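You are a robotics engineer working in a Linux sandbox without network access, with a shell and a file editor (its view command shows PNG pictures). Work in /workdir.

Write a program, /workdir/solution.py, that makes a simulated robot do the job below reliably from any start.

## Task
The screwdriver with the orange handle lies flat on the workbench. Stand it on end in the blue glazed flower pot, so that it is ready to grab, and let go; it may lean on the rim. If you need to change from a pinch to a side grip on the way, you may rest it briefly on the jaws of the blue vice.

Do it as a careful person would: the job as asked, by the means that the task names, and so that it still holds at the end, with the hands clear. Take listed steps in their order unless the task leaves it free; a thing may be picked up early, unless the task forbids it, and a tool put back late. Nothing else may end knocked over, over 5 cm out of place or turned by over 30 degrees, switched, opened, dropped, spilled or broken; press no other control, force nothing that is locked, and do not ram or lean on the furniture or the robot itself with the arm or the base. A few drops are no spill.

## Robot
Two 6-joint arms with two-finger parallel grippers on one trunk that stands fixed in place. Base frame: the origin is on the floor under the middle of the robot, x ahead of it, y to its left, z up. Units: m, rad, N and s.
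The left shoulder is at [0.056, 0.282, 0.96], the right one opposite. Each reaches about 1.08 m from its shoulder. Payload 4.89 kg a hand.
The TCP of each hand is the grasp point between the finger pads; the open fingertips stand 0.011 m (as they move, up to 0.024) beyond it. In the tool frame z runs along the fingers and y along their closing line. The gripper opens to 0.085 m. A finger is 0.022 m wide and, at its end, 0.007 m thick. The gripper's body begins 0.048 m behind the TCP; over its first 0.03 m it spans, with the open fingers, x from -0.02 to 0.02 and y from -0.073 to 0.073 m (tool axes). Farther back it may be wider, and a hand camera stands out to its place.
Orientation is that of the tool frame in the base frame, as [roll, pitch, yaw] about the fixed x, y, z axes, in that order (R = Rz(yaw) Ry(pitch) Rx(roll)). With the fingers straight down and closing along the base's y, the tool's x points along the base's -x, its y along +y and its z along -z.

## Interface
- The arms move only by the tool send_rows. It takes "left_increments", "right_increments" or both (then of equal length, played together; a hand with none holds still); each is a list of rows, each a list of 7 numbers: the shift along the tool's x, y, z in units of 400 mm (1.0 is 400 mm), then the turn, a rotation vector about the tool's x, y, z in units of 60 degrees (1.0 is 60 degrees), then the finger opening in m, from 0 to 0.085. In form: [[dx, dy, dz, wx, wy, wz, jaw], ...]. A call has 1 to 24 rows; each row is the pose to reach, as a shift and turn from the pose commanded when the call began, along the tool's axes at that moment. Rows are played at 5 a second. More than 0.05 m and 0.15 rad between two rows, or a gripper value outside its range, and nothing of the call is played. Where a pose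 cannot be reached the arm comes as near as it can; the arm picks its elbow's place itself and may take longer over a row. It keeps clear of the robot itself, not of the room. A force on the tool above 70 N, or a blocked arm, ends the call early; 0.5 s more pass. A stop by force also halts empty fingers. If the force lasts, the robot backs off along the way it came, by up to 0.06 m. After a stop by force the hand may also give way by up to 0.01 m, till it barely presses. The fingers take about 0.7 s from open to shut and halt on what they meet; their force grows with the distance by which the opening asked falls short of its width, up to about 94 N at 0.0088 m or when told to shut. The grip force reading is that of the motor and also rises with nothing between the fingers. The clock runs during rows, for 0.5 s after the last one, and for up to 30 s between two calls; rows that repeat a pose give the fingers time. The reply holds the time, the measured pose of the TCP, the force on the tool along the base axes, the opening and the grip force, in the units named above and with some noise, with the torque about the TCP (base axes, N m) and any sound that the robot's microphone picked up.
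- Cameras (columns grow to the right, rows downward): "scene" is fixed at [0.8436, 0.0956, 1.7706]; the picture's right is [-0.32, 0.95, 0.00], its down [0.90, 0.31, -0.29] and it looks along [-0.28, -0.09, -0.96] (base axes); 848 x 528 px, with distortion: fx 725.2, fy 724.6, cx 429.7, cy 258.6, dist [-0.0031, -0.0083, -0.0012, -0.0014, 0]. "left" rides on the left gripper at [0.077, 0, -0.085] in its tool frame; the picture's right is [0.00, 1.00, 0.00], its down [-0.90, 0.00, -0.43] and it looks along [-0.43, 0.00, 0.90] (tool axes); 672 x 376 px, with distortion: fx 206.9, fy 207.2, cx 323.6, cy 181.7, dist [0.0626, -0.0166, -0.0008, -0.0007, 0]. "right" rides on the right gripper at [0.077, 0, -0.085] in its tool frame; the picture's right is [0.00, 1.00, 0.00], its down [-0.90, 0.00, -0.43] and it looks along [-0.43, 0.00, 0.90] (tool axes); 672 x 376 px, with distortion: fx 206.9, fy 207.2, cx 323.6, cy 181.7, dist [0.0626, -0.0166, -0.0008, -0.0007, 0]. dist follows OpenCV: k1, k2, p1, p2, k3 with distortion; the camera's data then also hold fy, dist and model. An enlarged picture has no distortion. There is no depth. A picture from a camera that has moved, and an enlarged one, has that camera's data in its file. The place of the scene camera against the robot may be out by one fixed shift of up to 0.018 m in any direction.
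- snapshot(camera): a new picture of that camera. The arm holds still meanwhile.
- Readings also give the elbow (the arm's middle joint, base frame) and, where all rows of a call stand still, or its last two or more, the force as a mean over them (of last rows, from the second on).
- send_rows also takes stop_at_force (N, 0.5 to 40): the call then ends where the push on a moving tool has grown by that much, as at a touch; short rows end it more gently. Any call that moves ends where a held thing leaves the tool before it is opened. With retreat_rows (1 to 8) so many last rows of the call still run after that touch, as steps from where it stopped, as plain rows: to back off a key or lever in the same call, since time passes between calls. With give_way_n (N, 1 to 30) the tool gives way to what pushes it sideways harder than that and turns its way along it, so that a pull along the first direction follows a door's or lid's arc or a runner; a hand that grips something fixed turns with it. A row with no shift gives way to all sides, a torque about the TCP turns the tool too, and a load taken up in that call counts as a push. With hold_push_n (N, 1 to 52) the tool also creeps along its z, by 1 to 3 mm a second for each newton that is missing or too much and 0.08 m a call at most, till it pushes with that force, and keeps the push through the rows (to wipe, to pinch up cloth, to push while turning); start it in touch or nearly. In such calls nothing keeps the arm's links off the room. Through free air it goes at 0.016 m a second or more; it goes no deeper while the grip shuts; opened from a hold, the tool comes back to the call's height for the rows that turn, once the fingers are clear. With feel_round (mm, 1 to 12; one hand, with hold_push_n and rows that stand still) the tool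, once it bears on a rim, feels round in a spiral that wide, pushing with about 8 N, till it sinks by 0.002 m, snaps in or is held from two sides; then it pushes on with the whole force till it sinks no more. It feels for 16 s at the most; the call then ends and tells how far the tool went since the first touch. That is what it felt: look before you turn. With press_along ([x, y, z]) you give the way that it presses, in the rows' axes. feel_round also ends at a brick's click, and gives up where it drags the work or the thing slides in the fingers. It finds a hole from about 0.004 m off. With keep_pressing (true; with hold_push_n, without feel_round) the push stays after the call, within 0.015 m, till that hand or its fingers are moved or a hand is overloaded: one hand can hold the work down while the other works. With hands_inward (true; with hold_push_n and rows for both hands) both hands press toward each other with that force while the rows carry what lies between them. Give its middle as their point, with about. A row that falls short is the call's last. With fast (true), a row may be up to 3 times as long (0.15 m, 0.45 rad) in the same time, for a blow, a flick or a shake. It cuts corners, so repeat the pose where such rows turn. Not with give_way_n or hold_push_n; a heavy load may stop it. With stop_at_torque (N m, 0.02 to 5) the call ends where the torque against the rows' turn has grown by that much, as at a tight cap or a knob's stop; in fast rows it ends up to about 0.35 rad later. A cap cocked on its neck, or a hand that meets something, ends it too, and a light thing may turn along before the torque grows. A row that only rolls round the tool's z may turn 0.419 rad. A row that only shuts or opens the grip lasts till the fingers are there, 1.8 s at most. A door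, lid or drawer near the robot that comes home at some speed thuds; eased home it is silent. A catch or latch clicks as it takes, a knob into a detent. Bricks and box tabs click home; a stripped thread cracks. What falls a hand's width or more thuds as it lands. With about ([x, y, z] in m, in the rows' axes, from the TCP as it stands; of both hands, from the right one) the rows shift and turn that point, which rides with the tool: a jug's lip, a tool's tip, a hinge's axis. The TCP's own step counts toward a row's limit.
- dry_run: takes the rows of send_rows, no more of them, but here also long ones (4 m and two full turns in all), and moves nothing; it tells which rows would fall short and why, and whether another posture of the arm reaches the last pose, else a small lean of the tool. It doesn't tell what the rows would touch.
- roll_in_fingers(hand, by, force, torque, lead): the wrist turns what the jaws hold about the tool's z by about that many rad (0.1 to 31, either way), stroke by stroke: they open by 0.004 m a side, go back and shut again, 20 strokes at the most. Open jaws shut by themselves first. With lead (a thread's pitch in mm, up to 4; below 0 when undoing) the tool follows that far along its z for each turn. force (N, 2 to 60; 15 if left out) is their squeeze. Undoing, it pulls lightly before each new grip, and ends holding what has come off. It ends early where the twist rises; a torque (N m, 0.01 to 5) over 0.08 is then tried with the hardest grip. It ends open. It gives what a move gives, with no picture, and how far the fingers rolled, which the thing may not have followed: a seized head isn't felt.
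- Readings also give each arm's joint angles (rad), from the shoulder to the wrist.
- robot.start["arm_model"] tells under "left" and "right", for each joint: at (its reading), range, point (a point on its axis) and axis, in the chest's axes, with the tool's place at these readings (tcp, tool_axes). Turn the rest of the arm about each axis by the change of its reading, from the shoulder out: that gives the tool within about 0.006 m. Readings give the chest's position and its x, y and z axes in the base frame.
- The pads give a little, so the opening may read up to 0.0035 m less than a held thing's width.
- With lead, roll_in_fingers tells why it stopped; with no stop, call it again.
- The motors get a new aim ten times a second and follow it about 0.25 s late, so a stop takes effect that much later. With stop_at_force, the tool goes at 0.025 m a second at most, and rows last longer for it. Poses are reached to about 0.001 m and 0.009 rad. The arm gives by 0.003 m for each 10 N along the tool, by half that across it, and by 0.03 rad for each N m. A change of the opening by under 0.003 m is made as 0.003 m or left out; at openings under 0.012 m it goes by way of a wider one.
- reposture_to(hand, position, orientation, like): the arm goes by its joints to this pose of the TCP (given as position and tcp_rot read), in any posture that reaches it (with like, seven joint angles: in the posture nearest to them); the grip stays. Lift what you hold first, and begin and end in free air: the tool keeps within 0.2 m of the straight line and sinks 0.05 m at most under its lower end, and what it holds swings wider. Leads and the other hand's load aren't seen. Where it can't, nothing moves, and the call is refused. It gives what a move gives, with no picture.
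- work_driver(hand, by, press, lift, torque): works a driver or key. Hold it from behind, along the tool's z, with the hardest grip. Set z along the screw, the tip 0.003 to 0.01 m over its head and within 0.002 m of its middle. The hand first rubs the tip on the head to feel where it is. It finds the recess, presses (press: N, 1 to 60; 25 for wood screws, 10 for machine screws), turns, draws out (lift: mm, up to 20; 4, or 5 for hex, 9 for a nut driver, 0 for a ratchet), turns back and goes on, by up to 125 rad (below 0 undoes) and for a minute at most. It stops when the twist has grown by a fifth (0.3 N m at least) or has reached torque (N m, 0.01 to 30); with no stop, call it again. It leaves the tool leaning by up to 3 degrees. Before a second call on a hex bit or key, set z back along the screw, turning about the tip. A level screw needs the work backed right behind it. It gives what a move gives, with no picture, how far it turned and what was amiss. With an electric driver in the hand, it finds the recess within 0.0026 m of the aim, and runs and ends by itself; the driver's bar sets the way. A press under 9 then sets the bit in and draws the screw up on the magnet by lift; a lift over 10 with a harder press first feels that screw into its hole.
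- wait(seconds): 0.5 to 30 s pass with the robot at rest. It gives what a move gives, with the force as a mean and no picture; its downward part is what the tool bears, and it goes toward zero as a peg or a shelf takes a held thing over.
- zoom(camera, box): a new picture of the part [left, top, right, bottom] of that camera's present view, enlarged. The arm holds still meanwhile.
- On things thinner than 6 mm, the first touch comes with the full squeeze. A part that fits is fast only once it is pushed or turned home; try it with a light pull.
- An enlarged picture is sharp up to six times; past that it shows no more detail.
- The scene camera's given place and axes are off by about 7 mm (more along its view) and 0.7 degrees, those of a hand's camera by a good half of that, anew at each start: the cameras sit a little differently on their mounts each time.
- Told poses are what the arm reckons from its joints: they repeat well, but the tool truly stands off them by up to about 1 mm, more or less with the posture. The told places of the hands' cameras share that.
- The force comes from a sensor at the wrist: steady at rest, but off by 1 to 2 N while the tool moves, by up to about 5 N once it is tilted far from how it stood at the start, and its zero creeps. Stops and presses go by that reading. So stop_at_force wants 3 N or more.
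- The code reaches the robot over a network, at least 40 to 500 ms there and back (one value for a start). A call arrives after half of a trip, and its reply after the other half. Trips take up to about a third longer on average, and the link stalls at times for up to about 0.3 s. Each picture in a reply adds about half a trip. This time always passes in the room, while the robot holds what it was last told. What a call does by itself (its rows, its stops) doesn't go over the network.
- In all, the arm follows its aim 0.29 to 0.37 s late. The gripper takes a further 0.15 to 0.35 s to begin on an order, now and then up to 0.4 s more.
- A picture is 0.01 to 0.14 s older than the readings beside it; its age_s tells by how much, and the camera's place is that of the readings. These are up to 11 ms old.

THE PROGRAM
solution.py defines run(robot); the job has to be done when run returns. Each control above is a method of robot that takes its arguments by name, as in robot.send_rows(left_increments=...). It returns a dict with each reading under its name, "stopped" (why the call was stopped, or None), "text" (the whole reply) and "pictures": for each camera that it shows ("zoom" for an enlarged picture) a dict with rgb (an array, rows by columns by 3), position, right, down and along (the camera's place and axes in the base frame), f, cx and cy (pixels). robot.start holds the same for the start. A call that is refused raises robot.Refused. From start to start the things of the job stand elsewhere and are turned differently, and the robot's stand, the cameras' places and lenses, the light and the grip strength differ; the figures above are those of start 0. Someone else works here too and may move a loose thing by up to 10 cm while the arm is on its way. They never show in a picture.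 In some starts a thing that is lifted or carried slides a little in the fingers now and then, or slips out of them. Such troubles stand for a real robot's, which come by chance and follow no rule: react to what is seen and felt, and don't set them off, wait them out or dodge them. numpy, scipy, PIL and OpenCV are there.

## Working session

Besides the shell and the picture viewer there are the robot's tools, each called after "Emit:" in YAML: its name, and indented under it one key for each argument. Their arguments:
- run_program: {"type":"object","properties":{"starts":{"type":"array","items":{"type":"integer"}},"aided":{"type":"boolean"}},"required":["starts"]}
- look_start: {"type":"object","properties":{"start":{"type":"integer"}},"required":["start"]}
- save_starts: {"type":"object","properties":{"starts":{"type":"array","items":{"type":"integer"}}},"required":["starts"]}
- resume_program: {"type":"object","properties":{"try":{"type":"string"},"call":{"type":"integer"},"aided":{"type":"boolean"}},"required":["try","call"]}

Start 0 reads:
time_s: 0.0
left_position: [0.5777, 0.2706, 1.1042]
left_tcp_rot: [-3.14, -0.002, 3.141]
left_contact_force: [0.0, 0.0, 0.0]
left_moment: [0.0, 0.0, 0.0]
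left_grip_width: 0.0851
left_finger_force: 0.2
left_joint angles: [0.03, 0.075, 0.0, 1.592, 1.665, 1.569, 0.028]
left_elbow: [0.092, 0.4122, 1.3841]
right_position: [0.5334, -0.1726, 1.1757]
right_tcp_rot: [-3.142, 0.0, 3.142]
right_contact_force: [0.0, 0.0, 0.0]
right_moment: [0.0, 0.0, 0.0]
right_grip_width: 0.0851
right_finger_force: 0.1
right_joint angles: [0.229, 0.063, 0.0, 1.422, 1.485, 1.571, 0.227]
right_elbow: [0.0841, -0.4071, 1.3839]
chest position: [0.0002, -0.0, 0.9599]
chest axes: [[1.0, 0.0, 0.0], [0.0, 1.0, 0.0], [0.0, 0.0, 1.0]]
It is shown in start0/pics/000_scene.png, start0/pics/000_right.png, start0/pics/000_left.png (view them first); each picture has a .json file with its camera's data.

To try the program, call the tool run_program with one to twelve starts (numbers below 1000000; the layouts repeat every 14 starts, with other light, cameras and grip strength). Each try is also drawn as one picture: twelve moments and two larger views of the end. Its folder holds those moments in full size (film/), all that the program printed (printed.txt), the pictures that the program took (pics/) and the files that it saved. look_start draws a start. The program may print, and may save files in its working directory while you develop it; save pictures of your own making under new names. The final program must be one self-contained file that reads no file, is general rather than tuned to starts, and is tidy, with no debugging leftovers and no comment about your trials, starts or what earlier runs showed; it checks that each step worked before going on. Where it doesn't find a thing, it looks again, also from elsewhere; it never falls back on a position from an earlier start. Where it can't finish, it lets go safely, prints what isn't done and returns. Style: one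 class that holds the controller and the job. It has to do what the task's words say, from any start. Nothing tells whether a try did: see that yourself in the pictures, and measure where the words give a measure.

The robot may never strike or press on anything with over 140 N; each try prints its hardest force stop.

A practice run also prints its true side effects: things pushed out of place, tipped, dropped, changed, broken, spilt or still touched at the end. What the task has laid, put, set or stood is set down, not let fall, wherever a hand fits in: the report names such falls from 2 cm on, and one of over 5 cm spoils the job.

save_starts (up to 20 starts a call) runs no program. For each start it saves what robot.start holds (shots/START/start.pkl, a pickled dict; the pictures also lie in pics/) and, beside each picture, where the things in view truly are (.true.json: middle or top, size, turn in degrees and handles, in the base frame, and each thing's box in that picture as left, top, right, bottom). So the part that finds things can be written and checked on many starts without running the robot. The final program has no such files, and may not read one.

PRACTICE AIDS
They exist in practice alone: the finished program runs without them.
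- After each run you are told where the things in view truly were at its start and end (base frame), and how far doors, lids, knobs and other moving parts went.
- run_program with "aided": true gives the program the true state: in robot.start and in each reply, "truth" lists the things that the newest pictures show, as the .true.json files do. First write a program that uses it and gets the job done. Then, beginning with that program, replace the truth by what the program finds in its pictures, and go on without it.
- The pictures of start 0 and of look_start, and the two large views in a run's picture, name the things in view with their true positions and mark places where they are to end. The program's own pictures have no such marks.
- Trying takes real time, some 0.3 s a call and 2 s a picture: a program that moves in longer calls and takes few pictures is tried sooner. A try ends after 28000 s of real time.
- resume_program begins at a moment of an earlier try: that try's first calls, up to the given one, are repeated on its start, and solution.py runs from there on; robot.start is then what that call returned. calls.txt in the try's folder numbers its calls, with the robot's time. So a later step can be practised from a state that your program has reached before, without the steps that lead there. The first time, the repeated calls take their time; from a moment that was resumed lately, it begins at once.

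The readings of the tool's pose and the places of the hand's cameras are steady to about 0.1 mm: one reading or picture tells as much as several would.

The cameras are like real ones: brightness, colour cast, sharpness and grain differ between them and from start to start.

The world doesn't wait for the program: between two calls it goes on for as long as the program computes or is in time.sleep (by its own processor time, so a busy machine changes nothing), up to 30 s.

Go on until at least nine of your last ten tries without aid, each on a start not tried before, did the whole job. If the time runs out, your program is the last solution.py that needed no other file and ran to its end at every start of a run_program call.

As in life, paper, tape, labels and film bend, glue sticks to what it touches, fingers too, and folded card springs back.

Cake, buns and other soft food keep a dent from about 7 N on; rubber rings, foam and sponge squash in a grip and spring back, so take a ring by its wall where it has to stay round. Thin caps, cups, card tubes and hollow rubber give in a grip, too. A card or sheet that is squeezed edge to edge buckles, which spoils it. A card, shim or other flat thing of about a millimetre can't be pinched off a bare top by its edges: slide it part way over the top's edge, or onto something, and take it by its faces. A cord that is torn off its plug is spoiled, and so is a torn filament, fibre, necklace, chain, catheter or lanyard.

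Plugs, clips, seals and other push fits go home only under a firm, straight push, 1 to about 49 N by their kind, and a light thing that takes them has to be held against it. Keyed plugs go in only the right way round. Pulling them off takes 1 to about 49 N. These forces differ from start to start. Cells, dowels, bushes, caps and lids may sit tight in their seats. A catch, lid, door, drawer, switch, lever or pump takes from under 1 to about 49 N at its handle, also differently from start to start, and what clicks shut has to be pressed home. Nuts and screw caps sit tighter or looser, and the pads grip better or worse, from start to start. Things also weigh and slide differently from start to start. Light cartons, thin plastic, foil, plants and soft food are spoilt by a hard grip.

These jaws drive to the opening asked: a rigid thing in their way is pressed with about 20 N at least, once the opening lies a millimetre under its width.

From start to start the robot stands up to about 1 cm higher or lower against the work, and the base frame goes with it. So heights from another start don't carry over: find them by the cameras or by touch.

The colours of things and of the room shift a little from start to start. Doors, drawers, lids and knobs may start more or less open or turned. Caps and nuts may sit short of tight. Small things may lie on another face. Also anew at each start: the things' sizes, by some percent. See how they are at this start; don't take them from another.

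```bash
cd /workdir && ls -laR . | head -50 && cat start0/pics/*.json; nproc; free -g; python3 -c "import cv2, scipy, numpy; print(cv2.__version__, scipy.__version__, numpy.__version__)"; pip list 2>/dev/null
```

```text
.:
total 16
drwxr-xr-x  4 agent agent 4096 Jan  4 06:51 .
drwxr-xr-x 22 root  root  4096 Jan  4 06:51 ..
drwxr-xr-x  2 agent agent 4096 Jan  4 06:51 pics
drwxr-xr-x  3 agent agent 4096 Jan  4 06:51 start0

./pics:
total 8
drwxr-xr-x 2 agent agent 4096 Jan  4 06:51 .
drwxr-xr-x 4 agent agent 4096 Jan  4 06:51 ..

./start0:
total 12
drwxr-xr-x 3 agent agent 4096 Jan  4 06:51 .
drwxr-xr-x 4 agent agent 4096 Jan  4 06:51 ..
drwxr-xr-x 2 agent agent 4096 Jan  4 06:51 pics

./start0/pics:
total 1208
drwxr-xr-x 2 agent agent   4096 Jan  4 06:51 .
drwxr-xr-x 3 agent agent   4096 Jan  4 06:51 ..
-rw-r--r-- 1 agent agent    277 Jan  1  1970 000_left.json
-rw-r--r-- 1 agent agent 298564 Jan  1  1970 000_left.png
-rw-r--r-- 1 agent agent    273 Jan  1  1970 000_right.json
-rw-r--r-- 1 agent agent 278898 Jan  1  1970 000_right.png
-rw-r--r-- 1 agent agent    279 Jan  1  1970 000_scene.json
-rw-r--r-- 1 agent agent 634553 Jan  1  1970 000_scene.png
{"position": [0.5019, 0.2709, 1.1889], "right": [-0.0009, 1.0, -0.0009], "down": [0.9033, 0.0011, 0.4289], "along": [0.4289, -0.0004, -0.9033], "f": 206.9, "cx": 323.6, "cy": 181.7, "fy": 207.2, "dist": [0.0626, -0.0166, -0.0008, -0.0007, 0], "model": "radial", "age_s": 0.032}{"position": [0.458, -0.1732, 1.2607], "right": [-0.0014, 1.0, -0.0], "down": [0.9025, 0.0012, 0.4307], "along": [0.4307, 0.0006, -0.9025], "f": 206.9, "cx": 323.6, "cy": 181.7, "fy": 207.2, "dist": [0.0626, -0.0166, -0.0008, -0.0007, 0], "model": "radial", "age_s": 0.037}{"position": [0.8436, 0.0956, 1.7706], "right": [-0.3219, 0.9468, 0.0], "down":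 [0.9048, 0.3076, -0.2946], "along": [-0.2789, -0.0948, -0.9556], "f": 725.2, "cx": 429.7, "cy": 258.6, "fy": 724.6, "dist": [-0.0031, -0.0083, -0.0012, -0.0014, 0], "model": "radial", "age_s": 0.102}2
               total        used        free      shared  buff/cache   available
Mem:               3           0           3           0           0           3
Swap:              0           0           0
4.12.0 1.16.1 2.3.5
```

View /workdir/start0/pics/000_scene.png

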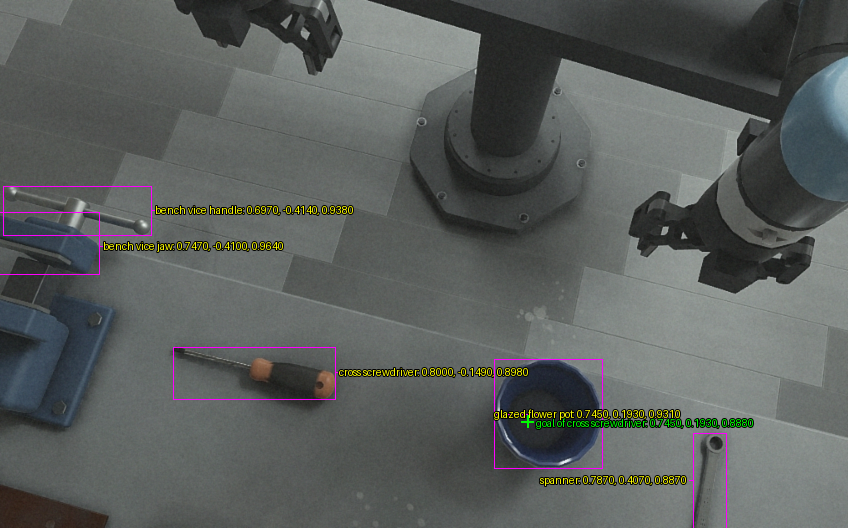

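View /workdir/start0/pics/000_right.png

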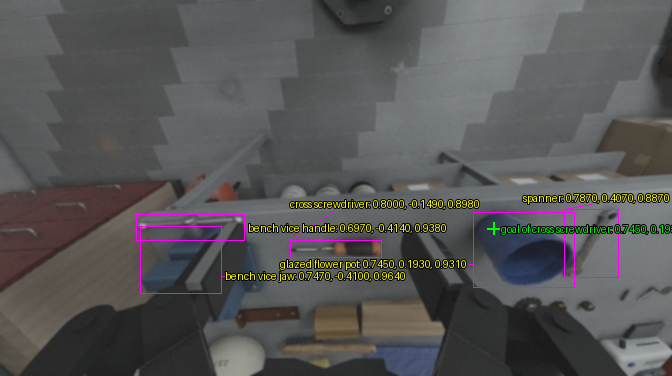

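View /workdir/start0/pics/000_left.png

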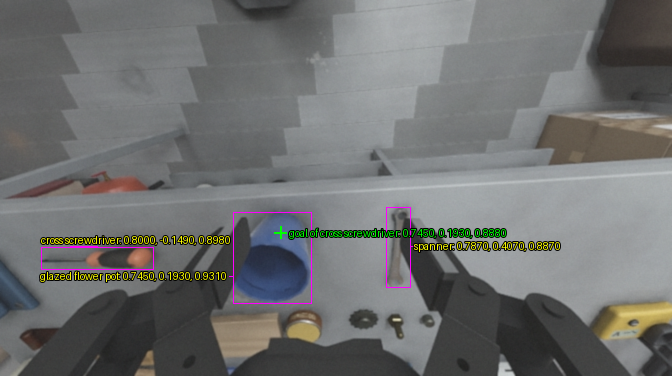

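Emit:
save_starts:
  starts: [0,1,2,3,4,5,6,7,8,9,10,11,12,13,14,15,16,17,18,19]

```text
shots/0: start.pkl, pics/000_scene.true.json, pics/000_right.true.json, pics/000_left.true.json
shots/1: start.pkl, pics/000_scene.true.json, pics/000_right.true.json, pics/000_left.true.json
shots/2: start.pkl, pics/000_scene.true.json, pics/000_right.true.json, pics/000_left.true.json
shots/3: start.pkl, pics/000_scene.true.json, pics/000_right.true.json, pics/000_left.true.json
shots/4: start.pkl, pics/000_scene.true.json, pics/000_right.true.json, pics/000_left.true.json
shots/5: start.pkl, pics/000_scene.true.json, pics/000_right.true.json, pics/000_left.true.json
shots/6: start.pkl, pics/000_scene.true.json, pics/000_right.true.json, pics/000_left.true.json
shots/7: start.pkl, pics/000_scene.true.json, pics/000_right.true.json, pics/000_left.true.json
shots/8: start.pkl, pics/000_scene.true.json, pics/000_right.true.json, pics/000_left.true.json
shots/9: start.pkl, pics/000_scene.true.json, pics/000_right.true.json, pics/000_left.true.json
shots/10: start.pkl, pics/000_scene.true.json, pics/000_right.true.json, pics/000_left.true.json
shots/11: start.pkl, pics/000_scene.true.json, pics/000_right.true.json, pics/000_left.true.json
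shots/12: start.pkl, pics/000_scene.true.json, pics/000_right.true.json, pics/000_left.true.json
shots/13: start.pkl, pics/000_scene.true.json, pics/000_right.true.json, pics/000_left.true.json
shots/14: start.pkl, pics/000_scene.true.json, pics/000_right.true.json, pics/000_left.true.json
shots/15: start.pkl, pics/000_scene.true.json, pics/000_right.true.json, pics/000_left.true.json
shots/16: start.pkl, pics/000_scene.true.json, pics/000_right.true.json, pics/000_left.true.json
shots/17: start.pkl, pics/000_scene.true.json, pics/000_right.true.json, pics/000_left.true.json
shots/18: start.pkl, pics/000_scene.true.json, pics/000_right.true.json, pics/000_left.true.json
shots/19: start.pkl, pics/000_scene.true.json, pics/000_right.true.json, pics/000_left.true.json
```

```bash
cd /workdir && ls -R shots | head -40; cat shots/0/pics/*scene.true.json
```

```text
shots:
0
1
10
11
12
13
14
15
16
17
18
19
2
3
4
5
6
7
8
9

shots/0:
pics
start.pkl

shots/0/pics:
000_left.json
000_left.png
000_left.true.json
000_right.json
000_right.png
000_right.true.json
000_scene.json
000_scene.png
000_scene.true.json

shots/1:
pics
start.pkl
{"time_s": 0.0, "things": [{"name": "cross screwdriver", "centre": [0.8, -0.149, 0.898], "size": [0.204, 0.034, 0.031], "yaw": -84.0, "tilt": 0, "foot_top_z": [0.883, 0.914], "handles": [[0.794, -0.092, 0.898]], "box": [173, 347, 335, 399]}, {"name": "blue pot", "top": [0.745, 0.193, 0.888], "size": [0.055, 0.055], "yaw": 5.0}, {"name": "glazed flower pot", "centre": [0.745, 0.193, 0.931], "size": [0.116, 0.116, 0.095], "yaw": 5.0, "tilt": 0, "foot_top_z": [0.883, 0.978], "box": [494, 359, 602, 468]}, {"name": "spanner", "centre": [0.787, 0.407, 0.887], "size": [0.188, 0.032, 0.01], "yaw": 4.0, "tilt": 1, "foot_top_z": [0.881, 0.893], "handles": [[0.788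, 0.406, 0.887]], "box": [693, 433, 726, 532]}, {"name": "bench vice handle", "centre": [0.697, -0.414, 0.938], "handles": [[0.698, -0.474, 0.938]], "moves": "turns", "axis": [1.0, 0.07, 0.0], "pivot": [0.722, -0.412, 0.938], "now": 0.0, "shut_open": [0.0, 360.0], "box": [3, 186, 151, 235]}, {"name": "bench vice jaw", "centre": [0.747, -0.41, 0.964], "moves": "slides", "axis": [1.0, 0.07, 0.0], "now": 0.0, "shut_open": [-0.02, 0.052], "box": [-12, 212, 99, 274]}]}
```

```bash
cd /workdir && cat > tools_show.py <<'E'
import json,pickle,numpy as np,sys
for s in range(20):
    d={}
    for c in ['scene','left','right']:
        for t in json.load(open(f'shots/{s}/pics/000_{c}.true.json'))['things']:
            d.setdefault(t['name'],t)
    st=pickle.load(open(f'shots/{s}/start.pkl','rb'))
    print('==',s, st['left_position'],st['right_position'],np.round(st['pictures']['scene']['position'],2),np.round(st['pictures']['scene']['along'],2), st['chest position'])
    for n,t in d.items():
        print('   ',n,{k:v for k,v in t.items() if k not in('name','box','moves','shut_open','pivot')})
E
python3 tools_show.py; python3 -c "
import pickle
s=pickle.load(open('/workdir/shots/0/start.pkl','rb'))
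for k,v in s.items():
    if k=='pictures':
        for c,p in v.items(): print(c,{a:(b if a!='rgb' else b.shape) for a,b in p.items()})
    else: print(k,repr(v))
"
```

```text
== 0 [0.5777, 0.2706, 1.1042] [0.5334, -0.1726, 1.1757] [0.84 0.1  1.77] [-0.28 -0.09 -0.96] [0.0002, -0.0, 0.9599]
    cross screwdriver {'centre': [0.8, -0.149, 0.898], 'size': [0.204, 0.034, 0.031], 'yaw': -84.0, 'tilt': 0, 'foot_top_z': [0.883, 0.914], 'handles': [[0.794, -0.092, 0.898]]}
    blue pot {'top': [0.745, 0.193, 0.888], 'size': [0.055, 0.055], 'yaw': 5.0}
    glazed flower pot {'centre': [0.745, 0.193, 0.931], 'size': [0.116, 0.116, 0.095], 'yaw': 5.0, 'tilt': 0, 'foot_top_z': [0.883, 0.978]}
    spanner {'centre': [0.787, 0.407, 0.887], 'size': [0.188, 0.032, 0.01], 'yaw': 4.0, 'tilt': 1, 'foot_top_z': [0.881, 0.893], 'handles': [[0.788, 0.406, 0.887]]}
    bench vice handle {'centre': [0.697, -0.414, 0.938], 'handles': [[0.698, -0.474, 0.938]], 'axis': [1.0, 0.07, 0.0], 'now': 0.0}
    bench vice jaw {'centre': [0.747, -0.41, 0.964], 'axis': [1.0, 0.07, 0.0], 'now': 0.0}
== 1 [0.5553, 0.0781, 1.1076] [0.4871, -0.3602, 1.1077] [ 0.63 -0.23  1.8 ] [ 0.15  0.12 -0.98] [-0.0, -0.0002, 0.9598]
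    cross screwdriver {'centre': [0.903, -0.301, 0.896], 'size': [0.189, 0.031, 0.028], 'yaw': -14.0, 'tilt': 0, 'foot_top_z': [0.881, 0.91], 'handles': [[0.852, -0.289, 0.895]]}
    blue pot {'top': [0.799, -0.056, 0.886], 'size': [0.05, 0.05], 'yaw': -15.0}
    bench vice handle {'centre': [0.722, -0.448, 0.936], 'handles': [[0.719, -0.508, 0.936]], 'axis': [1.0, 0.01, 0.0], 'now': 0.0}
    bench vice jaw {'centre': [0.772, -0.448, 0.962], 'axis': [1.0, 0.01, 0.0], 'now': 0.0}
    glazed flower pot {'centre': [0.799, -0.056, 0.925], 'size': [0.107, 0.107, 0.088], 'yaw': -15.0, 'tilt': 0, 'foot_top_z': [0.881, 0.969]}
    spanner {'centre': [0.864, 0.207, 0.885], 'size': [0.188, 0.032, 0.01], 'yaw': 1.0, 'tilt': 1, 'foot_top_z': [0.879, 0.891], 'handles': [[0.865, 0.206, 0.885]]}
== 2 [0.5206, 0.2083, 1.1437] [0.5228, -0.2017, 1.1707] [ 0.78 -0.1   1.85] [ 0.01  0.15 -0.99] [-0.0001, 0.0001, 0.9599]
    cross screwdriver {'centre': [0.853, -0.215, 0.891], 'size': [0.193, 0.032, 0.029], 'yaw': 13.0, 'tilt': 0, 'foot_top_z': [0.876, 0.906], 'handles': [[0.801, -0.227, 0.891]]}
    blue pot {'top': [0.967, 0.196, 0.881], 'size': [0.051, 0.051], 'yaw': -20.0}
    bench vice handle {'centre': [0.689, -0.509, 0.932], 'handles': [[0.68, -0.568, 0.931]], 'axis': [1.0, -0.1, 0.0], 'now': 0.0}
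    bench vice jaw {'centre': [0.739, -0.514, 0.957], 'axis': [1.0, -0.1, 0.0], 'now': 0.0}
== 3 [0.6544, 0.3412, 1.1108] [0.538, -0.1601, 1.1698] [0.56 0.32 1.74] [ 0.15 -0.45 -0.88] [0.0001, -0.0001, 0.9599]
    cross screwdriver {'centre': [0.745, -0.09, 0.901], 'size': [0.191, 0.032, 0.029], 'yaw': -93.0, 'tilt': 0, 'foot_top_z': [0.886, 0.915], 'handles': [[0.747, -0.037, 0.9]]}
    blue pot {'top': [0.79, 0.108, 0.891], 'size': [0.051, 0.051], 'yaw': 51.0}
    spanner {'centre': [0.856, 0.31, 0.89], 'size': [0.184, 0.032, 0.01], 'yaw': -4.0, 'tilt': 1, 'foot_top_z': [0.885, 0.896], 'handles': [[0.857, 0.309, 0.89]]}
    glazed flower pot {'centre': [0.79, 0.108, 0.931], 'size': [0.108, 0.108, 0.089], 'yaw': 51.0, 'tilt': 0, 'foot_top_z': [0.887, 0.975]}
    bench vice handle {'centre': [0.65, -0.5, 0.942], 'handles': [[0.643, -0.56, 0.941]], 'axis': [1.0, -0.07, 0.0], 'now': 0.0}
    bench vice jaw {'centre': [0.7, -0.504, 0.967], 'axis': [1.0, -0.07, 0.0], 'now': 0.0}
== 4 [0.5533, 0.2152, 1.1414] [0.6126, -0.3839, 1.1247] [ 0.84 -0.05  1.83] [-0.21  0.01 -0.98] [0.0002, -0.0001, 0.96]
    cross screwdriver {'centre': [0.798, -0.151, 0.902], 'size': [0.189, 0.031, 0.028], 'yaw': -13.0, 'tilt': 0, 'foot_top_z': [0.888, 0.917], 'handles': [[0.747, -0.14, 0.902]]}
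    blue pot {'top': [0.839, -0.039, 0.893], 'size': [0.05, 0.05], 'yaw': -9.0}
    bench vice jaw {'centre': [0.677, -0.51, 0.969], 'axis': [0.99, -0.1, 0.0], 'now': 0.0}
    bench vice handle {'centre': [0.628, -0.505, 0.943], 'handles': [[0.618, -0.564, 0.943]], 'axis': [0.99, -0.1, 0.0], 'now': 0.0}
    spanner {'centre': [0.84, 0.114, 0.892], 'size': [0.185, 0.032, 0.01], 'yaw': -6.0, 'tilt': 1, 'foot_top_z': [0.886, 0.898], 'handles': [[0.841, 0.113, 0.892]]}
    glazed flower pot {'centre': [0.839, -0.039, 0.932], 'size': [0.107, 0.107, 0.088], 'yaw': -9.0, 'tilt': 0, 'foot_top_z': [0.888, 0.976]}
    rusty gate hinge {'centre': [0.982, -0.476, 0.899], 'size': [0.171, 0.05, 0.022], 'yaw': -96.0, 'tilt': 0, 'foot_top_z': [0.888, 0.91]}
    oak offcut {'centre': [1.001, -0.291, 0.918], 'size': [0.11, 0.04, 0.06], 'yaw': -96.0, 'tilt': 0, 'foot_top_z': [0.888, 0.948]}
== 5 [0.4725, 0.0415, 1.123] [0.4425, -0.3437, 1.2067] [ 0.94 -0.38  1.78] [-0.35  0.18 -0.92] [0.0, -0.0001, 0.9598]
    cross screwdriver {'centre': [0.904, -0.31, 0.902], 'size': [0.193, 0.032, 0.029], 'yaw': -61.0, 'tilt': 0, 'foot_top_z': [0.887, 0.916], 'handles': [[0.878, -0.264, 0.901]]}
    blue pot {'top': [0.829, -0.115, 0.892], 'size': [0.052, 0.052], 'yaw': -139.0}
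    bench vice handle {'centre': [0.703, -0.461, 0.942], 'handles': [[0.693, -0.52, 0.942]], 'axis': [1.0, -0.1, 0.0], 'now': 0.0}
    bench vice jaw {'centre': [0.752, -0.466, 0.968], 'axis': [1.0, -0.1, 0.0], 'now': 0.0}
    glazed flower pot {'centre': [0.829, -0.115, 0.932], 'size': [0.11, 0.11, 0.09], 'yaw': -139.0, 'tilt': 0, 'foot_top_z': [0.887, 0.977]}
== 6 [0.5932, 0.3146, 1.0956] [0.5411, -0.1468, 1.1378] [0.81 0.04 1.82] [-0.13  0.06 -0.99] [-0.0001, 0.0002, 0.9599]
    cross screwdriver {'centre': [0.903, -0.103, 0.892], 'size': [0.193, 0.032, 0.029], 'yaw': 94.0, 'tilt': 0, 'foot_top_z': [0.877, 0.907], 'handles': [[0.906, -0.157, 0.892]]}
    blue pot {'top': [0.756, 0.337, 0.882], 'size': [0.052, 0.052], 'yaw': 15.0}
    glazed flower pot {'centre': [0.756, 0.337, 0.923], 'size': [0.11, 0.11, 0.09], 'yaw': 15.0, 'tilt': 0, 'foot_top_z': [0.877, 0.968]}
    bench vice handle {'centre': [0.732, -0.363, 0.933], 'handles': [[0.732, -0.423, 0.932]], 'axis': [1.0, 0.06, 0.0], 'now': 0.0}
    spanner {'centre': [0.831, 0.453, 0.881], 'size': [0.184, 0.032, 0.01], 'yaw': 4.0, 'tilt': 1, 'foot_top_z': [0.876, 0.887], 'handles': [[0.832, 0.453, 0.881]]}
    bench vice jaw {'centre': [0.781, -0.359, 0.958], 'axis': [1.0, 0.06, 0.0], 'now': 0.0}
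== 7 [0.5018, 0.2497, 1.1382] [0.6059, -0.2656, 1.0926] [ 0.73 -0.21  1.81] [ 0.11  0.33 -0.94] [-0.0001, 0.0, 0.96]
    cross screwdriver {'centre': [0.926, -0.115, 0.891], 'size': [0.189, 0.031, 0.029], 'yaw': 15.0, 'tilt': 0, 'foot_top_z': [0.876, 0.905], 'handles': [[0.875, -0.128, 0.89]]}
    blue pot {'top': [0.912, 0.172, 0.881], 'size': [0.051, 0.051], 'yaw': 110.0}
    bench vice handle {'centre': [0.771, -0.337, 0.931], 'handles': [[0.773, -0.397, 0.931]], 'axis': [1.0, 0.08, 0.0], 'now': 0.0}
    bench vice jaw {'centre': [0.821, -0.333, 0.957], 'axis': [1.0, 0.08, 0.0], 'now': 0.0}
== 8 [0.4796, 0.4611, 1.1569] [0.4739, -0.0196, 1.1244] [0.73 0.05 1.78] [-0.14  0.3  -0.94] [0.0001, -0.0, 0.9601]
    cross screwdriver {'centre': [0.793, 0.139, 0.894], 'size': [0.204, 0.034, 0.031], 'yaw': -27.0, 'tilt': 0, 'foot_top_z': [0.879, 0.91], 'handles': [[0.743, 0.164, 0.894]]}
    blue pot {'top': [0.748, 0.308, 0.884], 'size': [0.055, 0.055], 'yaw': 175.0}
    glazed flower pot {'centre': [0.748, 0.308, 0.926], 'size': [0.116, 0.116, 0.095], 'yaw': 175.0, 'tilt': 0, 'foot_top_z': [0.879, 0.974]}
    spanner {'centre': [0.808, 0.44, 0.883], 'size': [0.185, 0.032, 0.01], 'yaw': 6.0, 'tilt': 1, 'foot_top_z': [0.877, 0.889], 'handles': [[0.808, 0.44, 0.883]]}
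== 9 [0.4679, 0.0744, 1.1544] [0.4962, -0.3785, 1.1401] [ 0.95 -0.22  1.8 ] [-0.3   0.12 -0.95] [-0.0001, -0.0001, 0.96]
    cross screwdriver {'centre': [0.859, -0.339, 0.904], 'size': [0.195, 0.032, 0.029], 'yaw': 0.0, 'tilt': 0, 'foot_top_z': [0.889, 0.918], 'handles': [[0.805, -0.339, 0.903]]}
    blue pot {'top': [0.906, 0.065, 0.894], 'size': [0.052, 0.052], 'yaw': 83.0}
    bench vice handle {'centre': [0.717, -0.48, 0.944], 'handles': [[0.712, -0.54, 0.944]], 'axis': [1.0, -0.02, 0.0], 'now': 0.0}
    bench vice jaw {'centre': [0.767, -0.481, 0.97], 'axis': [1.0, -0.02, 0.0], 'now': 0.0}
== 10 [0.5236, 0.1994, 1.112] [0.514, -0.2243, 1.2051] [1.02 0.06 1.77] [-0.4  -0.06 -0.91] [0.0, 0.0003, 0.9601]
    cross screwdriver {'centre': [0.926, -0.008, 0.902], 'size': [0.194, 0.032, 0.029], 'yaw': -68.0, 'tilt': 0, 'foot_top_z': [0.887, 0.917], 'handles': [[0.905, 0.042, 0.901]]}
    blue pot {'top': [0.77, -0.011, 0.892], 'size': [0.052, 0.052], 'yaw': 129.0}
    bench vice handle {'centre': [0.724, -0.352, 0.942], 'handles': [[0.728, -0.412, 0.942]], 'axis': [0.99, 0.11, 0.0], 'now': 0.0}
    spanner {'centre': [0.807, 0.25, 0.891], 'size': [0.168, 0.029, 0.009], 'yaw': 6.0, 'tilt': 1, 'foot_top_z': [0.886, 0.896], 'handles': [[0.808, 0.249, 0.891]]}
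    glazed flower pot {'centre': [0.77, -0.011, 0.932], 'size': [0.11, 0.11, 0.09], 'yaw': 129.0, 'tilt': 0, 'foot_top_z': [0.887, 0.977]}
    bench vice jaw {'centre': [0.774, -0.346, 0.968], 'axis': [0.99, 0.11, 0.0], 'now': 0.0}
== 11 [0.5246, 0.1967, 1.1781] [0.5057, -0.2418, 1.1767] [ 0.7  -0.21  1.79] [ 0.09  0.3  -0.95] [-0.0002, -0.0, 0.9601]
    cross screwdriver {'centre': [0.913, -0.145, 0.886], 'size': [0.194, 0.032, 0.029], 'yaw': 57.0, 'tilt': 0, 'foot_top_z': [0.871, 0.9], 'handles': [[0.884, -0.19, 0.885]]}
    blue pot {'top': [0.842, 0.175, 0.876], 'size': [0.052, 0.052], 'yaw': 102.0}
    bench vice handle {'centre': [0.686, -0.485, 0.926], 'handles': [[0.678, -0.544, 0.926]], 'axis': [1.0, -0.08, 0.0], 'now': 0.0}
    bench vice jaw {'centre': [0.736, -0.489, 0.952], 'axis': [1.0, -0.08, 0.0], 'now': 0.0}
    glazed flower pot {'centre': [0.842, 0.175, 0.916], 'size': [0.11, 0.11, 0.09], 'yaw': 102.0, 'tilt': 0, 'foot_top_z': [0.871, 0.961]}
== 12 [0.5726, 0.3406, 1.1963] [0.5328, -0.1742, 1.1818] [ 0.81 -0.18  1.75] [-0.2   0.36 -0.91] [-0.0001, 0.0001, 0.9601]
    cross screwdriver {'centre': [0.776, -0.062, 0.887], 'size': [0.207, 0.034, 0.031], 'yaw': 102.0, 'tilt': 0, 'foot_top_z': [0.871, 0.902], 'handles': [[0.788, -0.118, 0.886]]}
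    blue pot {'top': [0.84, 0.148, 0.876], 'size': [0.055, 0.055], 'yaw': 97.0}
    bench vice handle {'centre': [0.701, -0.369, 0.926], 'handles': [[0.701, -0.43, 0.926]], 'axis': [1.0, 0.05, 0.0], 'now': 0.0}
    bench vice jaw {'centre': [0.751, -0.367, 0.952], 'axis': [1.0, 0.05, 0.0], 'now': 0.0}
    glazed flower pot {'centre': [0.84, 0.148, 0.919], 'size': [0.118, 0.118, 0.096], 'yaw': 97.0, 'tilt': 0, 'foot_top_z': [0.871, 0.967]}
    spanner {'centre': [0.857, 0.36, 0.875], 'size': [0.179, 0.031, 0.009], 'yaw': 3.0, 'tilt': 1, 'foot_top_z': [0.869, 0.881], 'handles': [[0.858, 0.36, 0.875]]}
== 13 [0.5302, 0.1824, 1.1905] [0.5731, -0.3438, 1.1124] [ 0.67 -0.2   1.82] [ 0.18  0.18 -0.97] [-0.0001, 0.0, 0.9601]
    cross screwdriver {'centre': [0.912, -0.152, 0.895], 'size': [0.192, 0.032, 0.029], 'yaw': 4.0, 'tilt': 0, 'foot_top_z': [0.88, 0.909], 'handles': [[0.859, -0.155, 0.894]]}
    blue pot {'top': [0.919, -0.05, 0.885], 'size': [0.051, 0.051], 'yaw': -93.0}
    bench vice handle {'centre': [0.764, -0.326, 0.935], 'handles': [[0.767, -0.386, 0.935]], 'axis': [0.99, 0.11, 0.0], 'now': 0.0}
    bench vice jaw {'centre': [0.813, -0.321, 0.961], 'axis': [0.99, 0.11, 0.0], 'now': 0.0}
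== 14 [0.5078, 0.2368, 1.1337] [0.4544, -0.136, 1.1855] [ 0.87 -0.14  1.75] [-0.28  0.2  -0.94] [0.0, 0.0001, 0.9601]
    cross screwdriver {'centre': [0.8, -0.149, 0.898], 'size': [0.204, 0.034, 0.031], 'yaw': -84.0, 'tilt': 0, 'foot_top_z': [0.883, 0.914], 'handles': [[0.794, -0.092, 0.898]]}
    blue pot {'top': [0.745, 0.193, 0.888], 'size': [0.055, 0.055], 'yaw': 5.0}
    glazed flower pot {'centre': [0.745, 0.193, 0.931], 'size': [0.116, 0.116, 0.095], 'yaw': 5.0, 'tilt': 0, 'foot_top_z': [0.883, 0.978]}
    spanner {'centre': [0.787, 0.407, 0.887], 'size': [0.188, 0.032, 0.01], 'yaw': 4.0, 'tilt': 1, 'foot_top_z': [0.881, 0.893], 'handles': [[0.788, 0.406, 0.887]]}
    bench vice handle {'centre': [0.697, -0.414, 0.938], 'handles': [[0.698, -0.474, 0.938]], 'axis': [1.0, 0.07, 0.0], 'now': 0.0}
== 15 [0.472, 0.0449, 1.1364] [0.5928, -0.3827, 1.1812] [ 0.93 -0.32  1.78] [-0.27  0.23 -0.94] [0.0001, 0.0001, 0.96]
    cross screwdriver {'centre': [0.903, -0.301, 0.896], 'size': [0.189, 0.031, 0.028], 'yaw': -14.0, 'tilt': 0, 'foot_top_z': [0.881, 0.91], 'handles': [[0.852, -0.289, 0.895]]}
    blue pot {'top': [0.799, -0.056, 0.886], 'size': [0.05, 0.05], 'yaw': -15.0}
    bench vice handle {'centre': [0.722, -0.448, 0.936], 'handles': [[0.719, -0.508, 0.936]], 'axis': [1.0, 0.01, 0.0], 'now': 0.0}
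    bench vice jaw {'centre': [0.771, -0.448, 0.962], 'axis': [1.0, 0.01, 0.0], 'now': 0.0}
    glazed flower pot {'centre': [0.799, -0.056, 0.925], 'size': [0.107, 0.107, 0.088], 'yaw': -15.0, 'tilt': 0, 'foot_top_z': [0.881, 0.969]}
== 16 [0.519, 0.2104, 1.128] [0.6247, -0.231, 1.113] [0.54 0.16 1.81] [ 0.34 -0.23 -0.91] [0.0002, 0.0, 0.9598]
    cross screwdriver {'centre': [0.853, -0.215, 0.891], 'size': [0.193, 0.032, 0.029], 'yaw': 13.0, 'tilt': 0, 'foot_top_z': [0.876, 0.906], 'handles': [[0.801, -0.227, 0.891]]}
    blue pot {'top': [0.967, 0.196, 0.881], 'size': [0.051, 0.051], 'yaw': -20.0}
    bench vice handle {'centre': [0.689, -0.509, 0.932], 'handles': [[0.68, -0.568, 0.931]], 'axis': [1.0, -0.1, 0.0], 'now': 0.0}
    bench vice jaw {'centre': [0.739, -0.514, 0.957], 'axis': [1.0, -0.1, 0.0], 'now': 0.0}
== 17 [0.5646, 0.1873, 1.1382] [0.4507, -0.1476, 1.2054] [ 0.73 -0.31  2.07] [-0.11  0.28 -0.95] [-0.0002, 0.0002, 0.9599]
    cross screwdriver {'centre': [0.745, -0.09, 0.901], 'size': [0.191, 0.032, 0.029], 'yaw': -93.0, 'tilt': 0, 'foot_top_z': [0.886, 0.915], 'handles': [[0.747, -0.037, 0.9]]}
    blue pot {'top': [0.79, 0.108, 0.891], 'size': [0.051, 0.051], 'yaw': 51.0}
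    glazed flower pot {'centre': [0.79, 0.108, 0.931], 'size': [0.108, 0.108, 0.089], 'yaw': 51.0, 'tilt': 0, 'foot_top_z': [0.887, 0.975]}
    spanner {'centre': [0.856, 0.31, 0.89], 'size': [0.184, 0.032, 0.01], 'yaw': -4.0, 'tilt': 1, 'foot_top_z': [0.885, 0.896], 'handles': [[0.857, 0.309, 0.89]]}
== 18 [0.5382, 0.1557, 1.1702] [0.5527, -0.2527, 1.1746] [0.79 0.03 1.77] [-0.19 -0.06 -0.98] [-0.0, -0.0001, 0.96]
    cross screwdriver {'centre': [0.798, -0.151, 0.902], 'size': [0.189, 0.031, 0.028], 'yaw': -13.0, 'tilt': 0, 'foot_top_z': [0.888, 0.917], 'handles': [[0.747, -0.14, 0.902]]}
    blue pot {'top': [0.839, -0.039, 0.893], 'size': [0.05, 0.05], 'yaw': -9.0}
    bench vice handle {'centre': [0.628, -0.505, 0.943], 'handles': [[0.619, -0.564, 0.943]], 'axis': [1.0, -0.1, 0.0], 'now': 0.0}
    bench vice jaw {'centre': [0.677, -0.51, 0.969], 'axis': [1.0, -0.1, 0.0], 'now': 0.0}
    spanner {'centre': [0.84, 0.114, 0.892], 'size': [0.185, 0.032, 0.01], 'yaw': -6.0, 'tilt': 1, 'foot_top_z': [0.886, 0.898], 'handles': [[0.841, 0.113, 0.892]]}
    glazed flower pot {'centre': [0.839, -0.039, 0.932], 'size': [0.107, 0.107, 0.088], 'yaw': -9.0, 'tilt': 0, 'foot_top_z': [0.888, 0.976]}
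== 19 [0.4623, 0.1062, 1.1972] [0.6412, -0.4362, 1.1166] [ 0.99 -0.23  1.84] [-0.36  0.05 -0.93] [0.0, 0.0, 0.96]
    cross screwdriver {'centre': [0.904, -0.31, 0.902], 'size': [0.193, 0.032, 0.029], 'yaw': -61.0, 'tilt': 0, 'foot_top_z': [0.887, 0.916], 'handles': [[0.878, -0.263, 0.901]]}
    blue pot {'top': [0.829, -0.115, 0.892], 'size': [0.052, 0.052], 'yaw': -139.0}
    bench vice handle {'centre': [0.703, -0.461, 0.942], 'handles': [[0.693, -0.52, 0.942]], 'axis': [1.0, -0.1, 0.0], 'now': 0.0}
    bench vice jaw {'centre': [0.752, -0.466, 0.968], 'axis': [1.0, -0.1, 0.0], 'now': 0.0}
    glazed flower pot {'centre': [0.829, -0.115, 0.932], 'size': [0.11, 0.11, 0.09], 'yaw': -139.0, 'tilt': 0, 'foot_top_z': [0.887, 0.977]}
stopped None
text 'time_s: 0.0\nleft_position: [0.5777, 0.2706, 1.1042]\nleft_tcp_rot: [-3.14, -0.002, 3.141]\nleft_contact_force: [0.0, 0.0, 0.0]\nleft_moment: [0.0, 0.0, 0.0]\nleft_grip_width: 0.0851\nleft_finger_force: 0.2\nleft_joint angles: [0.03, 0.075, 0.0, 1.592, 1.665, 1.569, 0.028]\nleft_elbow: [0.092, 0.4122, 1.3841]\nright_position: [0.5334, -0.1726, 1.1757]\nright_tcp_rot: [-3.142, 0.0, 3.142]\nright_contact_force: [0.0, 0.0, 0.0]\nright_moment: [0.0, 0.0, 0.0]\nright_grip_width: 0.0851\nright_finger_force: 0.1\nright_joint angles: [0.229, 0.063, 0.0, 1.422, 1.485, 1.571, 0.227]\nright_elbow: [0.0841, -0.4071, 1.3839]\nchest position: [0.0002, -0.0, 0.9599]\nchest axes: [[1.0, 0.0, 0.0], [0.0, 1.0, 0.0], [0.0, 0.0, 1.0]]'
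time_s 0.0
left_position [0.5777, 0.2706, 1.1042]
left_tcp_rot [-3.14, -0.002, 3.141]
left_contact_force [0.0, 0.0, 0.0]
left_moment [0.0, 0.0, 0.0]
left_grip_width 0.0851
left_finger_force 0.2
left_joint angles [0.03, 0.075, 0.0, 1.592, 1.665, 1.569, 0.028]
left_elbow [0.092, 0.4122, 1.3841]
right_position [0.5334, -0.1726, 1.1757]
right_tcp_rot [-3.142, 0.0, 3.142]
right_contact_force [0.0, 0.0, 0.0]
right_moment [0.0, 0.0, 0.0]
right_grip_width 0.0851
right_finger_force 0.1
right_joint angles [0.229, 0.063, 0.0, 1.422, 1.485, 1.571, 0.227]
right_elbow [0.0841, -0.4071, 1.3839]
chest position [0.0002, -0.0, 0.9599]
chest axes [[1.0, 0.0, 0.0], [0.0, 1.0, 0.0], [0.0, 0.0, 1.0]]
scene {'position': array([0.8436, 0.0956, 1.7706]), 'right': array([-0.3219,  0.9468,  0.    ]), 'down': array([ 0.9048,  0.3076, -0.2946]), 'along': array([-0.2789, -0.0948, -0.9556]), 'f': 725.2, 'cx': 429.7, 'cy': 258.6, 'fy': 724.6, 'dist': array([-0.0031, -0.0083, -0.0012, -0.0014,  0.    ]), 'model': 'radial', 'age_s': 0.102, 'rgb': (528, 848, 3)}
right {'position': array([ 0.458 , -0.1732,  1.2607]), 'right': array([-0.0014,  1.    , -0.    ]), 'down': array([0.9025, 0.0012, 0.4307]), 'along': array([ 4.307e-01,  6.000e-04, -9.025e-01]), 'f': 206.9, 'cx': 323.6, 'cy': 181.7, 'fy': 207.2, 'dist': array([ 0.0626, -0.0166, -0.0008, -0.0007,  0.    ]), 'model': 'radial', 'age_s': 0.037, 'rgb': (376, 672, 3)}
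left {'position': array([0.5019, 0.2709, 1.1889]), 'right': array([-9.e-04,  1.e+00, -9.e-04]), 'down': array([0.9033, 0.0011, 0.4289]), 'along': array([ 4.289e-01, -4.000e-04, -9.033e-01]), 'f': 206.9, 'cx': 323.6, 'cy': 181.7, 'fy': 207.2, 'dist': array([ 0.0626, -0.0166, -0.0008, -0.0007,  0.    ]), 'model': 'radial', 'age_s': 0.032, 'rgb': (376, 672, 3)}
arm_model {'left': {'at': [0.02897, 0.0754, 0.0, 1.59104, 1.66487, 1.5694, 0.02862], 'range': [[-2.96706, 2.96706], [-1.65806, 1.95477], [0.0, 0.0], [0.03491, 2.86234], [-1.15192, 4.76475], [-2.96706, 2.96706], [-3.05433, 3.05433]], 'point': [[0.06, 0.42, 0.0], [0.056, 0.2821, 0.0], [0.056, 0.2821, 0.0], [0.0918, 0.4121, 0.4238], [0.4818, 0.4008, 0.3864], [0.4781, 0.2738, 0.3864], [0.578, 0.2708, 0.2862]], 'axis': [[0.0, 0.0, -1.0], [0.0289, 0.9996, 0.0], [0.0, 0.0, 0.0], [0.0289, 0.9996, 0.0], [-0.0289, -0.9996, 0.0], [0.9996, -0.0289, -0.0015], [0.0015, 0.0013, 1.0]], 'slides': [False, False, False, False, False, False, False], 'tcp': [0.5777, 0.2706, 0.1442], 'tool_axes': [[-1.0, 0.0003, 0.0015], [0.0003, 1.0, -0.0013], [-0.0015, -0.0013, -1.0]]}, 'right': {'at': [0.22794, 0.06231, 0.0, 1.42262, 1.48545, 1.57115, 0.22777], 'range': [[-2.96706, 2.96706], [-1.65806, 1.95477], [0.0, 0.0], [0.03491, 2.86234], [-1.15192, 4.76475], [-2.96706, 2.96706], [-3.05433, 3.05433]], 'point': [[0.06, -0.42, 0.0], [0.0288, -0.2856, 0.0], [0.0288, -0.2856, 0.0], [0.0842, -0.4072, 0.4242], [0.4647, -0.319, 0.4577], [0.436, -0.1952, 0.4577], [0.5335, -0.1727, 0.3578]], 'axis': [[0.0, 0.0, 1.0], [-0.2259, 0.9741, 0.0], [0.0, 0.0, 0.0], [-0.2259, 0.9741, 0.0], [0.2259, -0.9741, 0.0], [-0.9741, -0.2259, -0.0003], [0.0004, -0.0003, -1.0]], 'slides': [False, False, False, False, False, False, False], 'tcp': [0.5335, -0.1727, 0.2157], 'tool_axes':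 [[-1.0, -0.0002, -0.0004], [-0.0002, 1.0, -0.0003], [0.0004, -0.0003, -1.0]]}}
```

```bash
cd /workdir && mkdir -p my && python3 -c "
from PIL import Image
for k,(a,b) in enumerate([(0,6),(6,12),(12,18)]):
    M=Image.new('RGB',(848*2,528*3))
    for i,s in enumerate(range(a,b)):
        M.paste(Image.open(f'shots/{s}/pics/000_scene.png'),((i%2)*848,(i//2)*528))
    M.save(f'my/scenes{k}.png')
"
```

```text
(no output)
```

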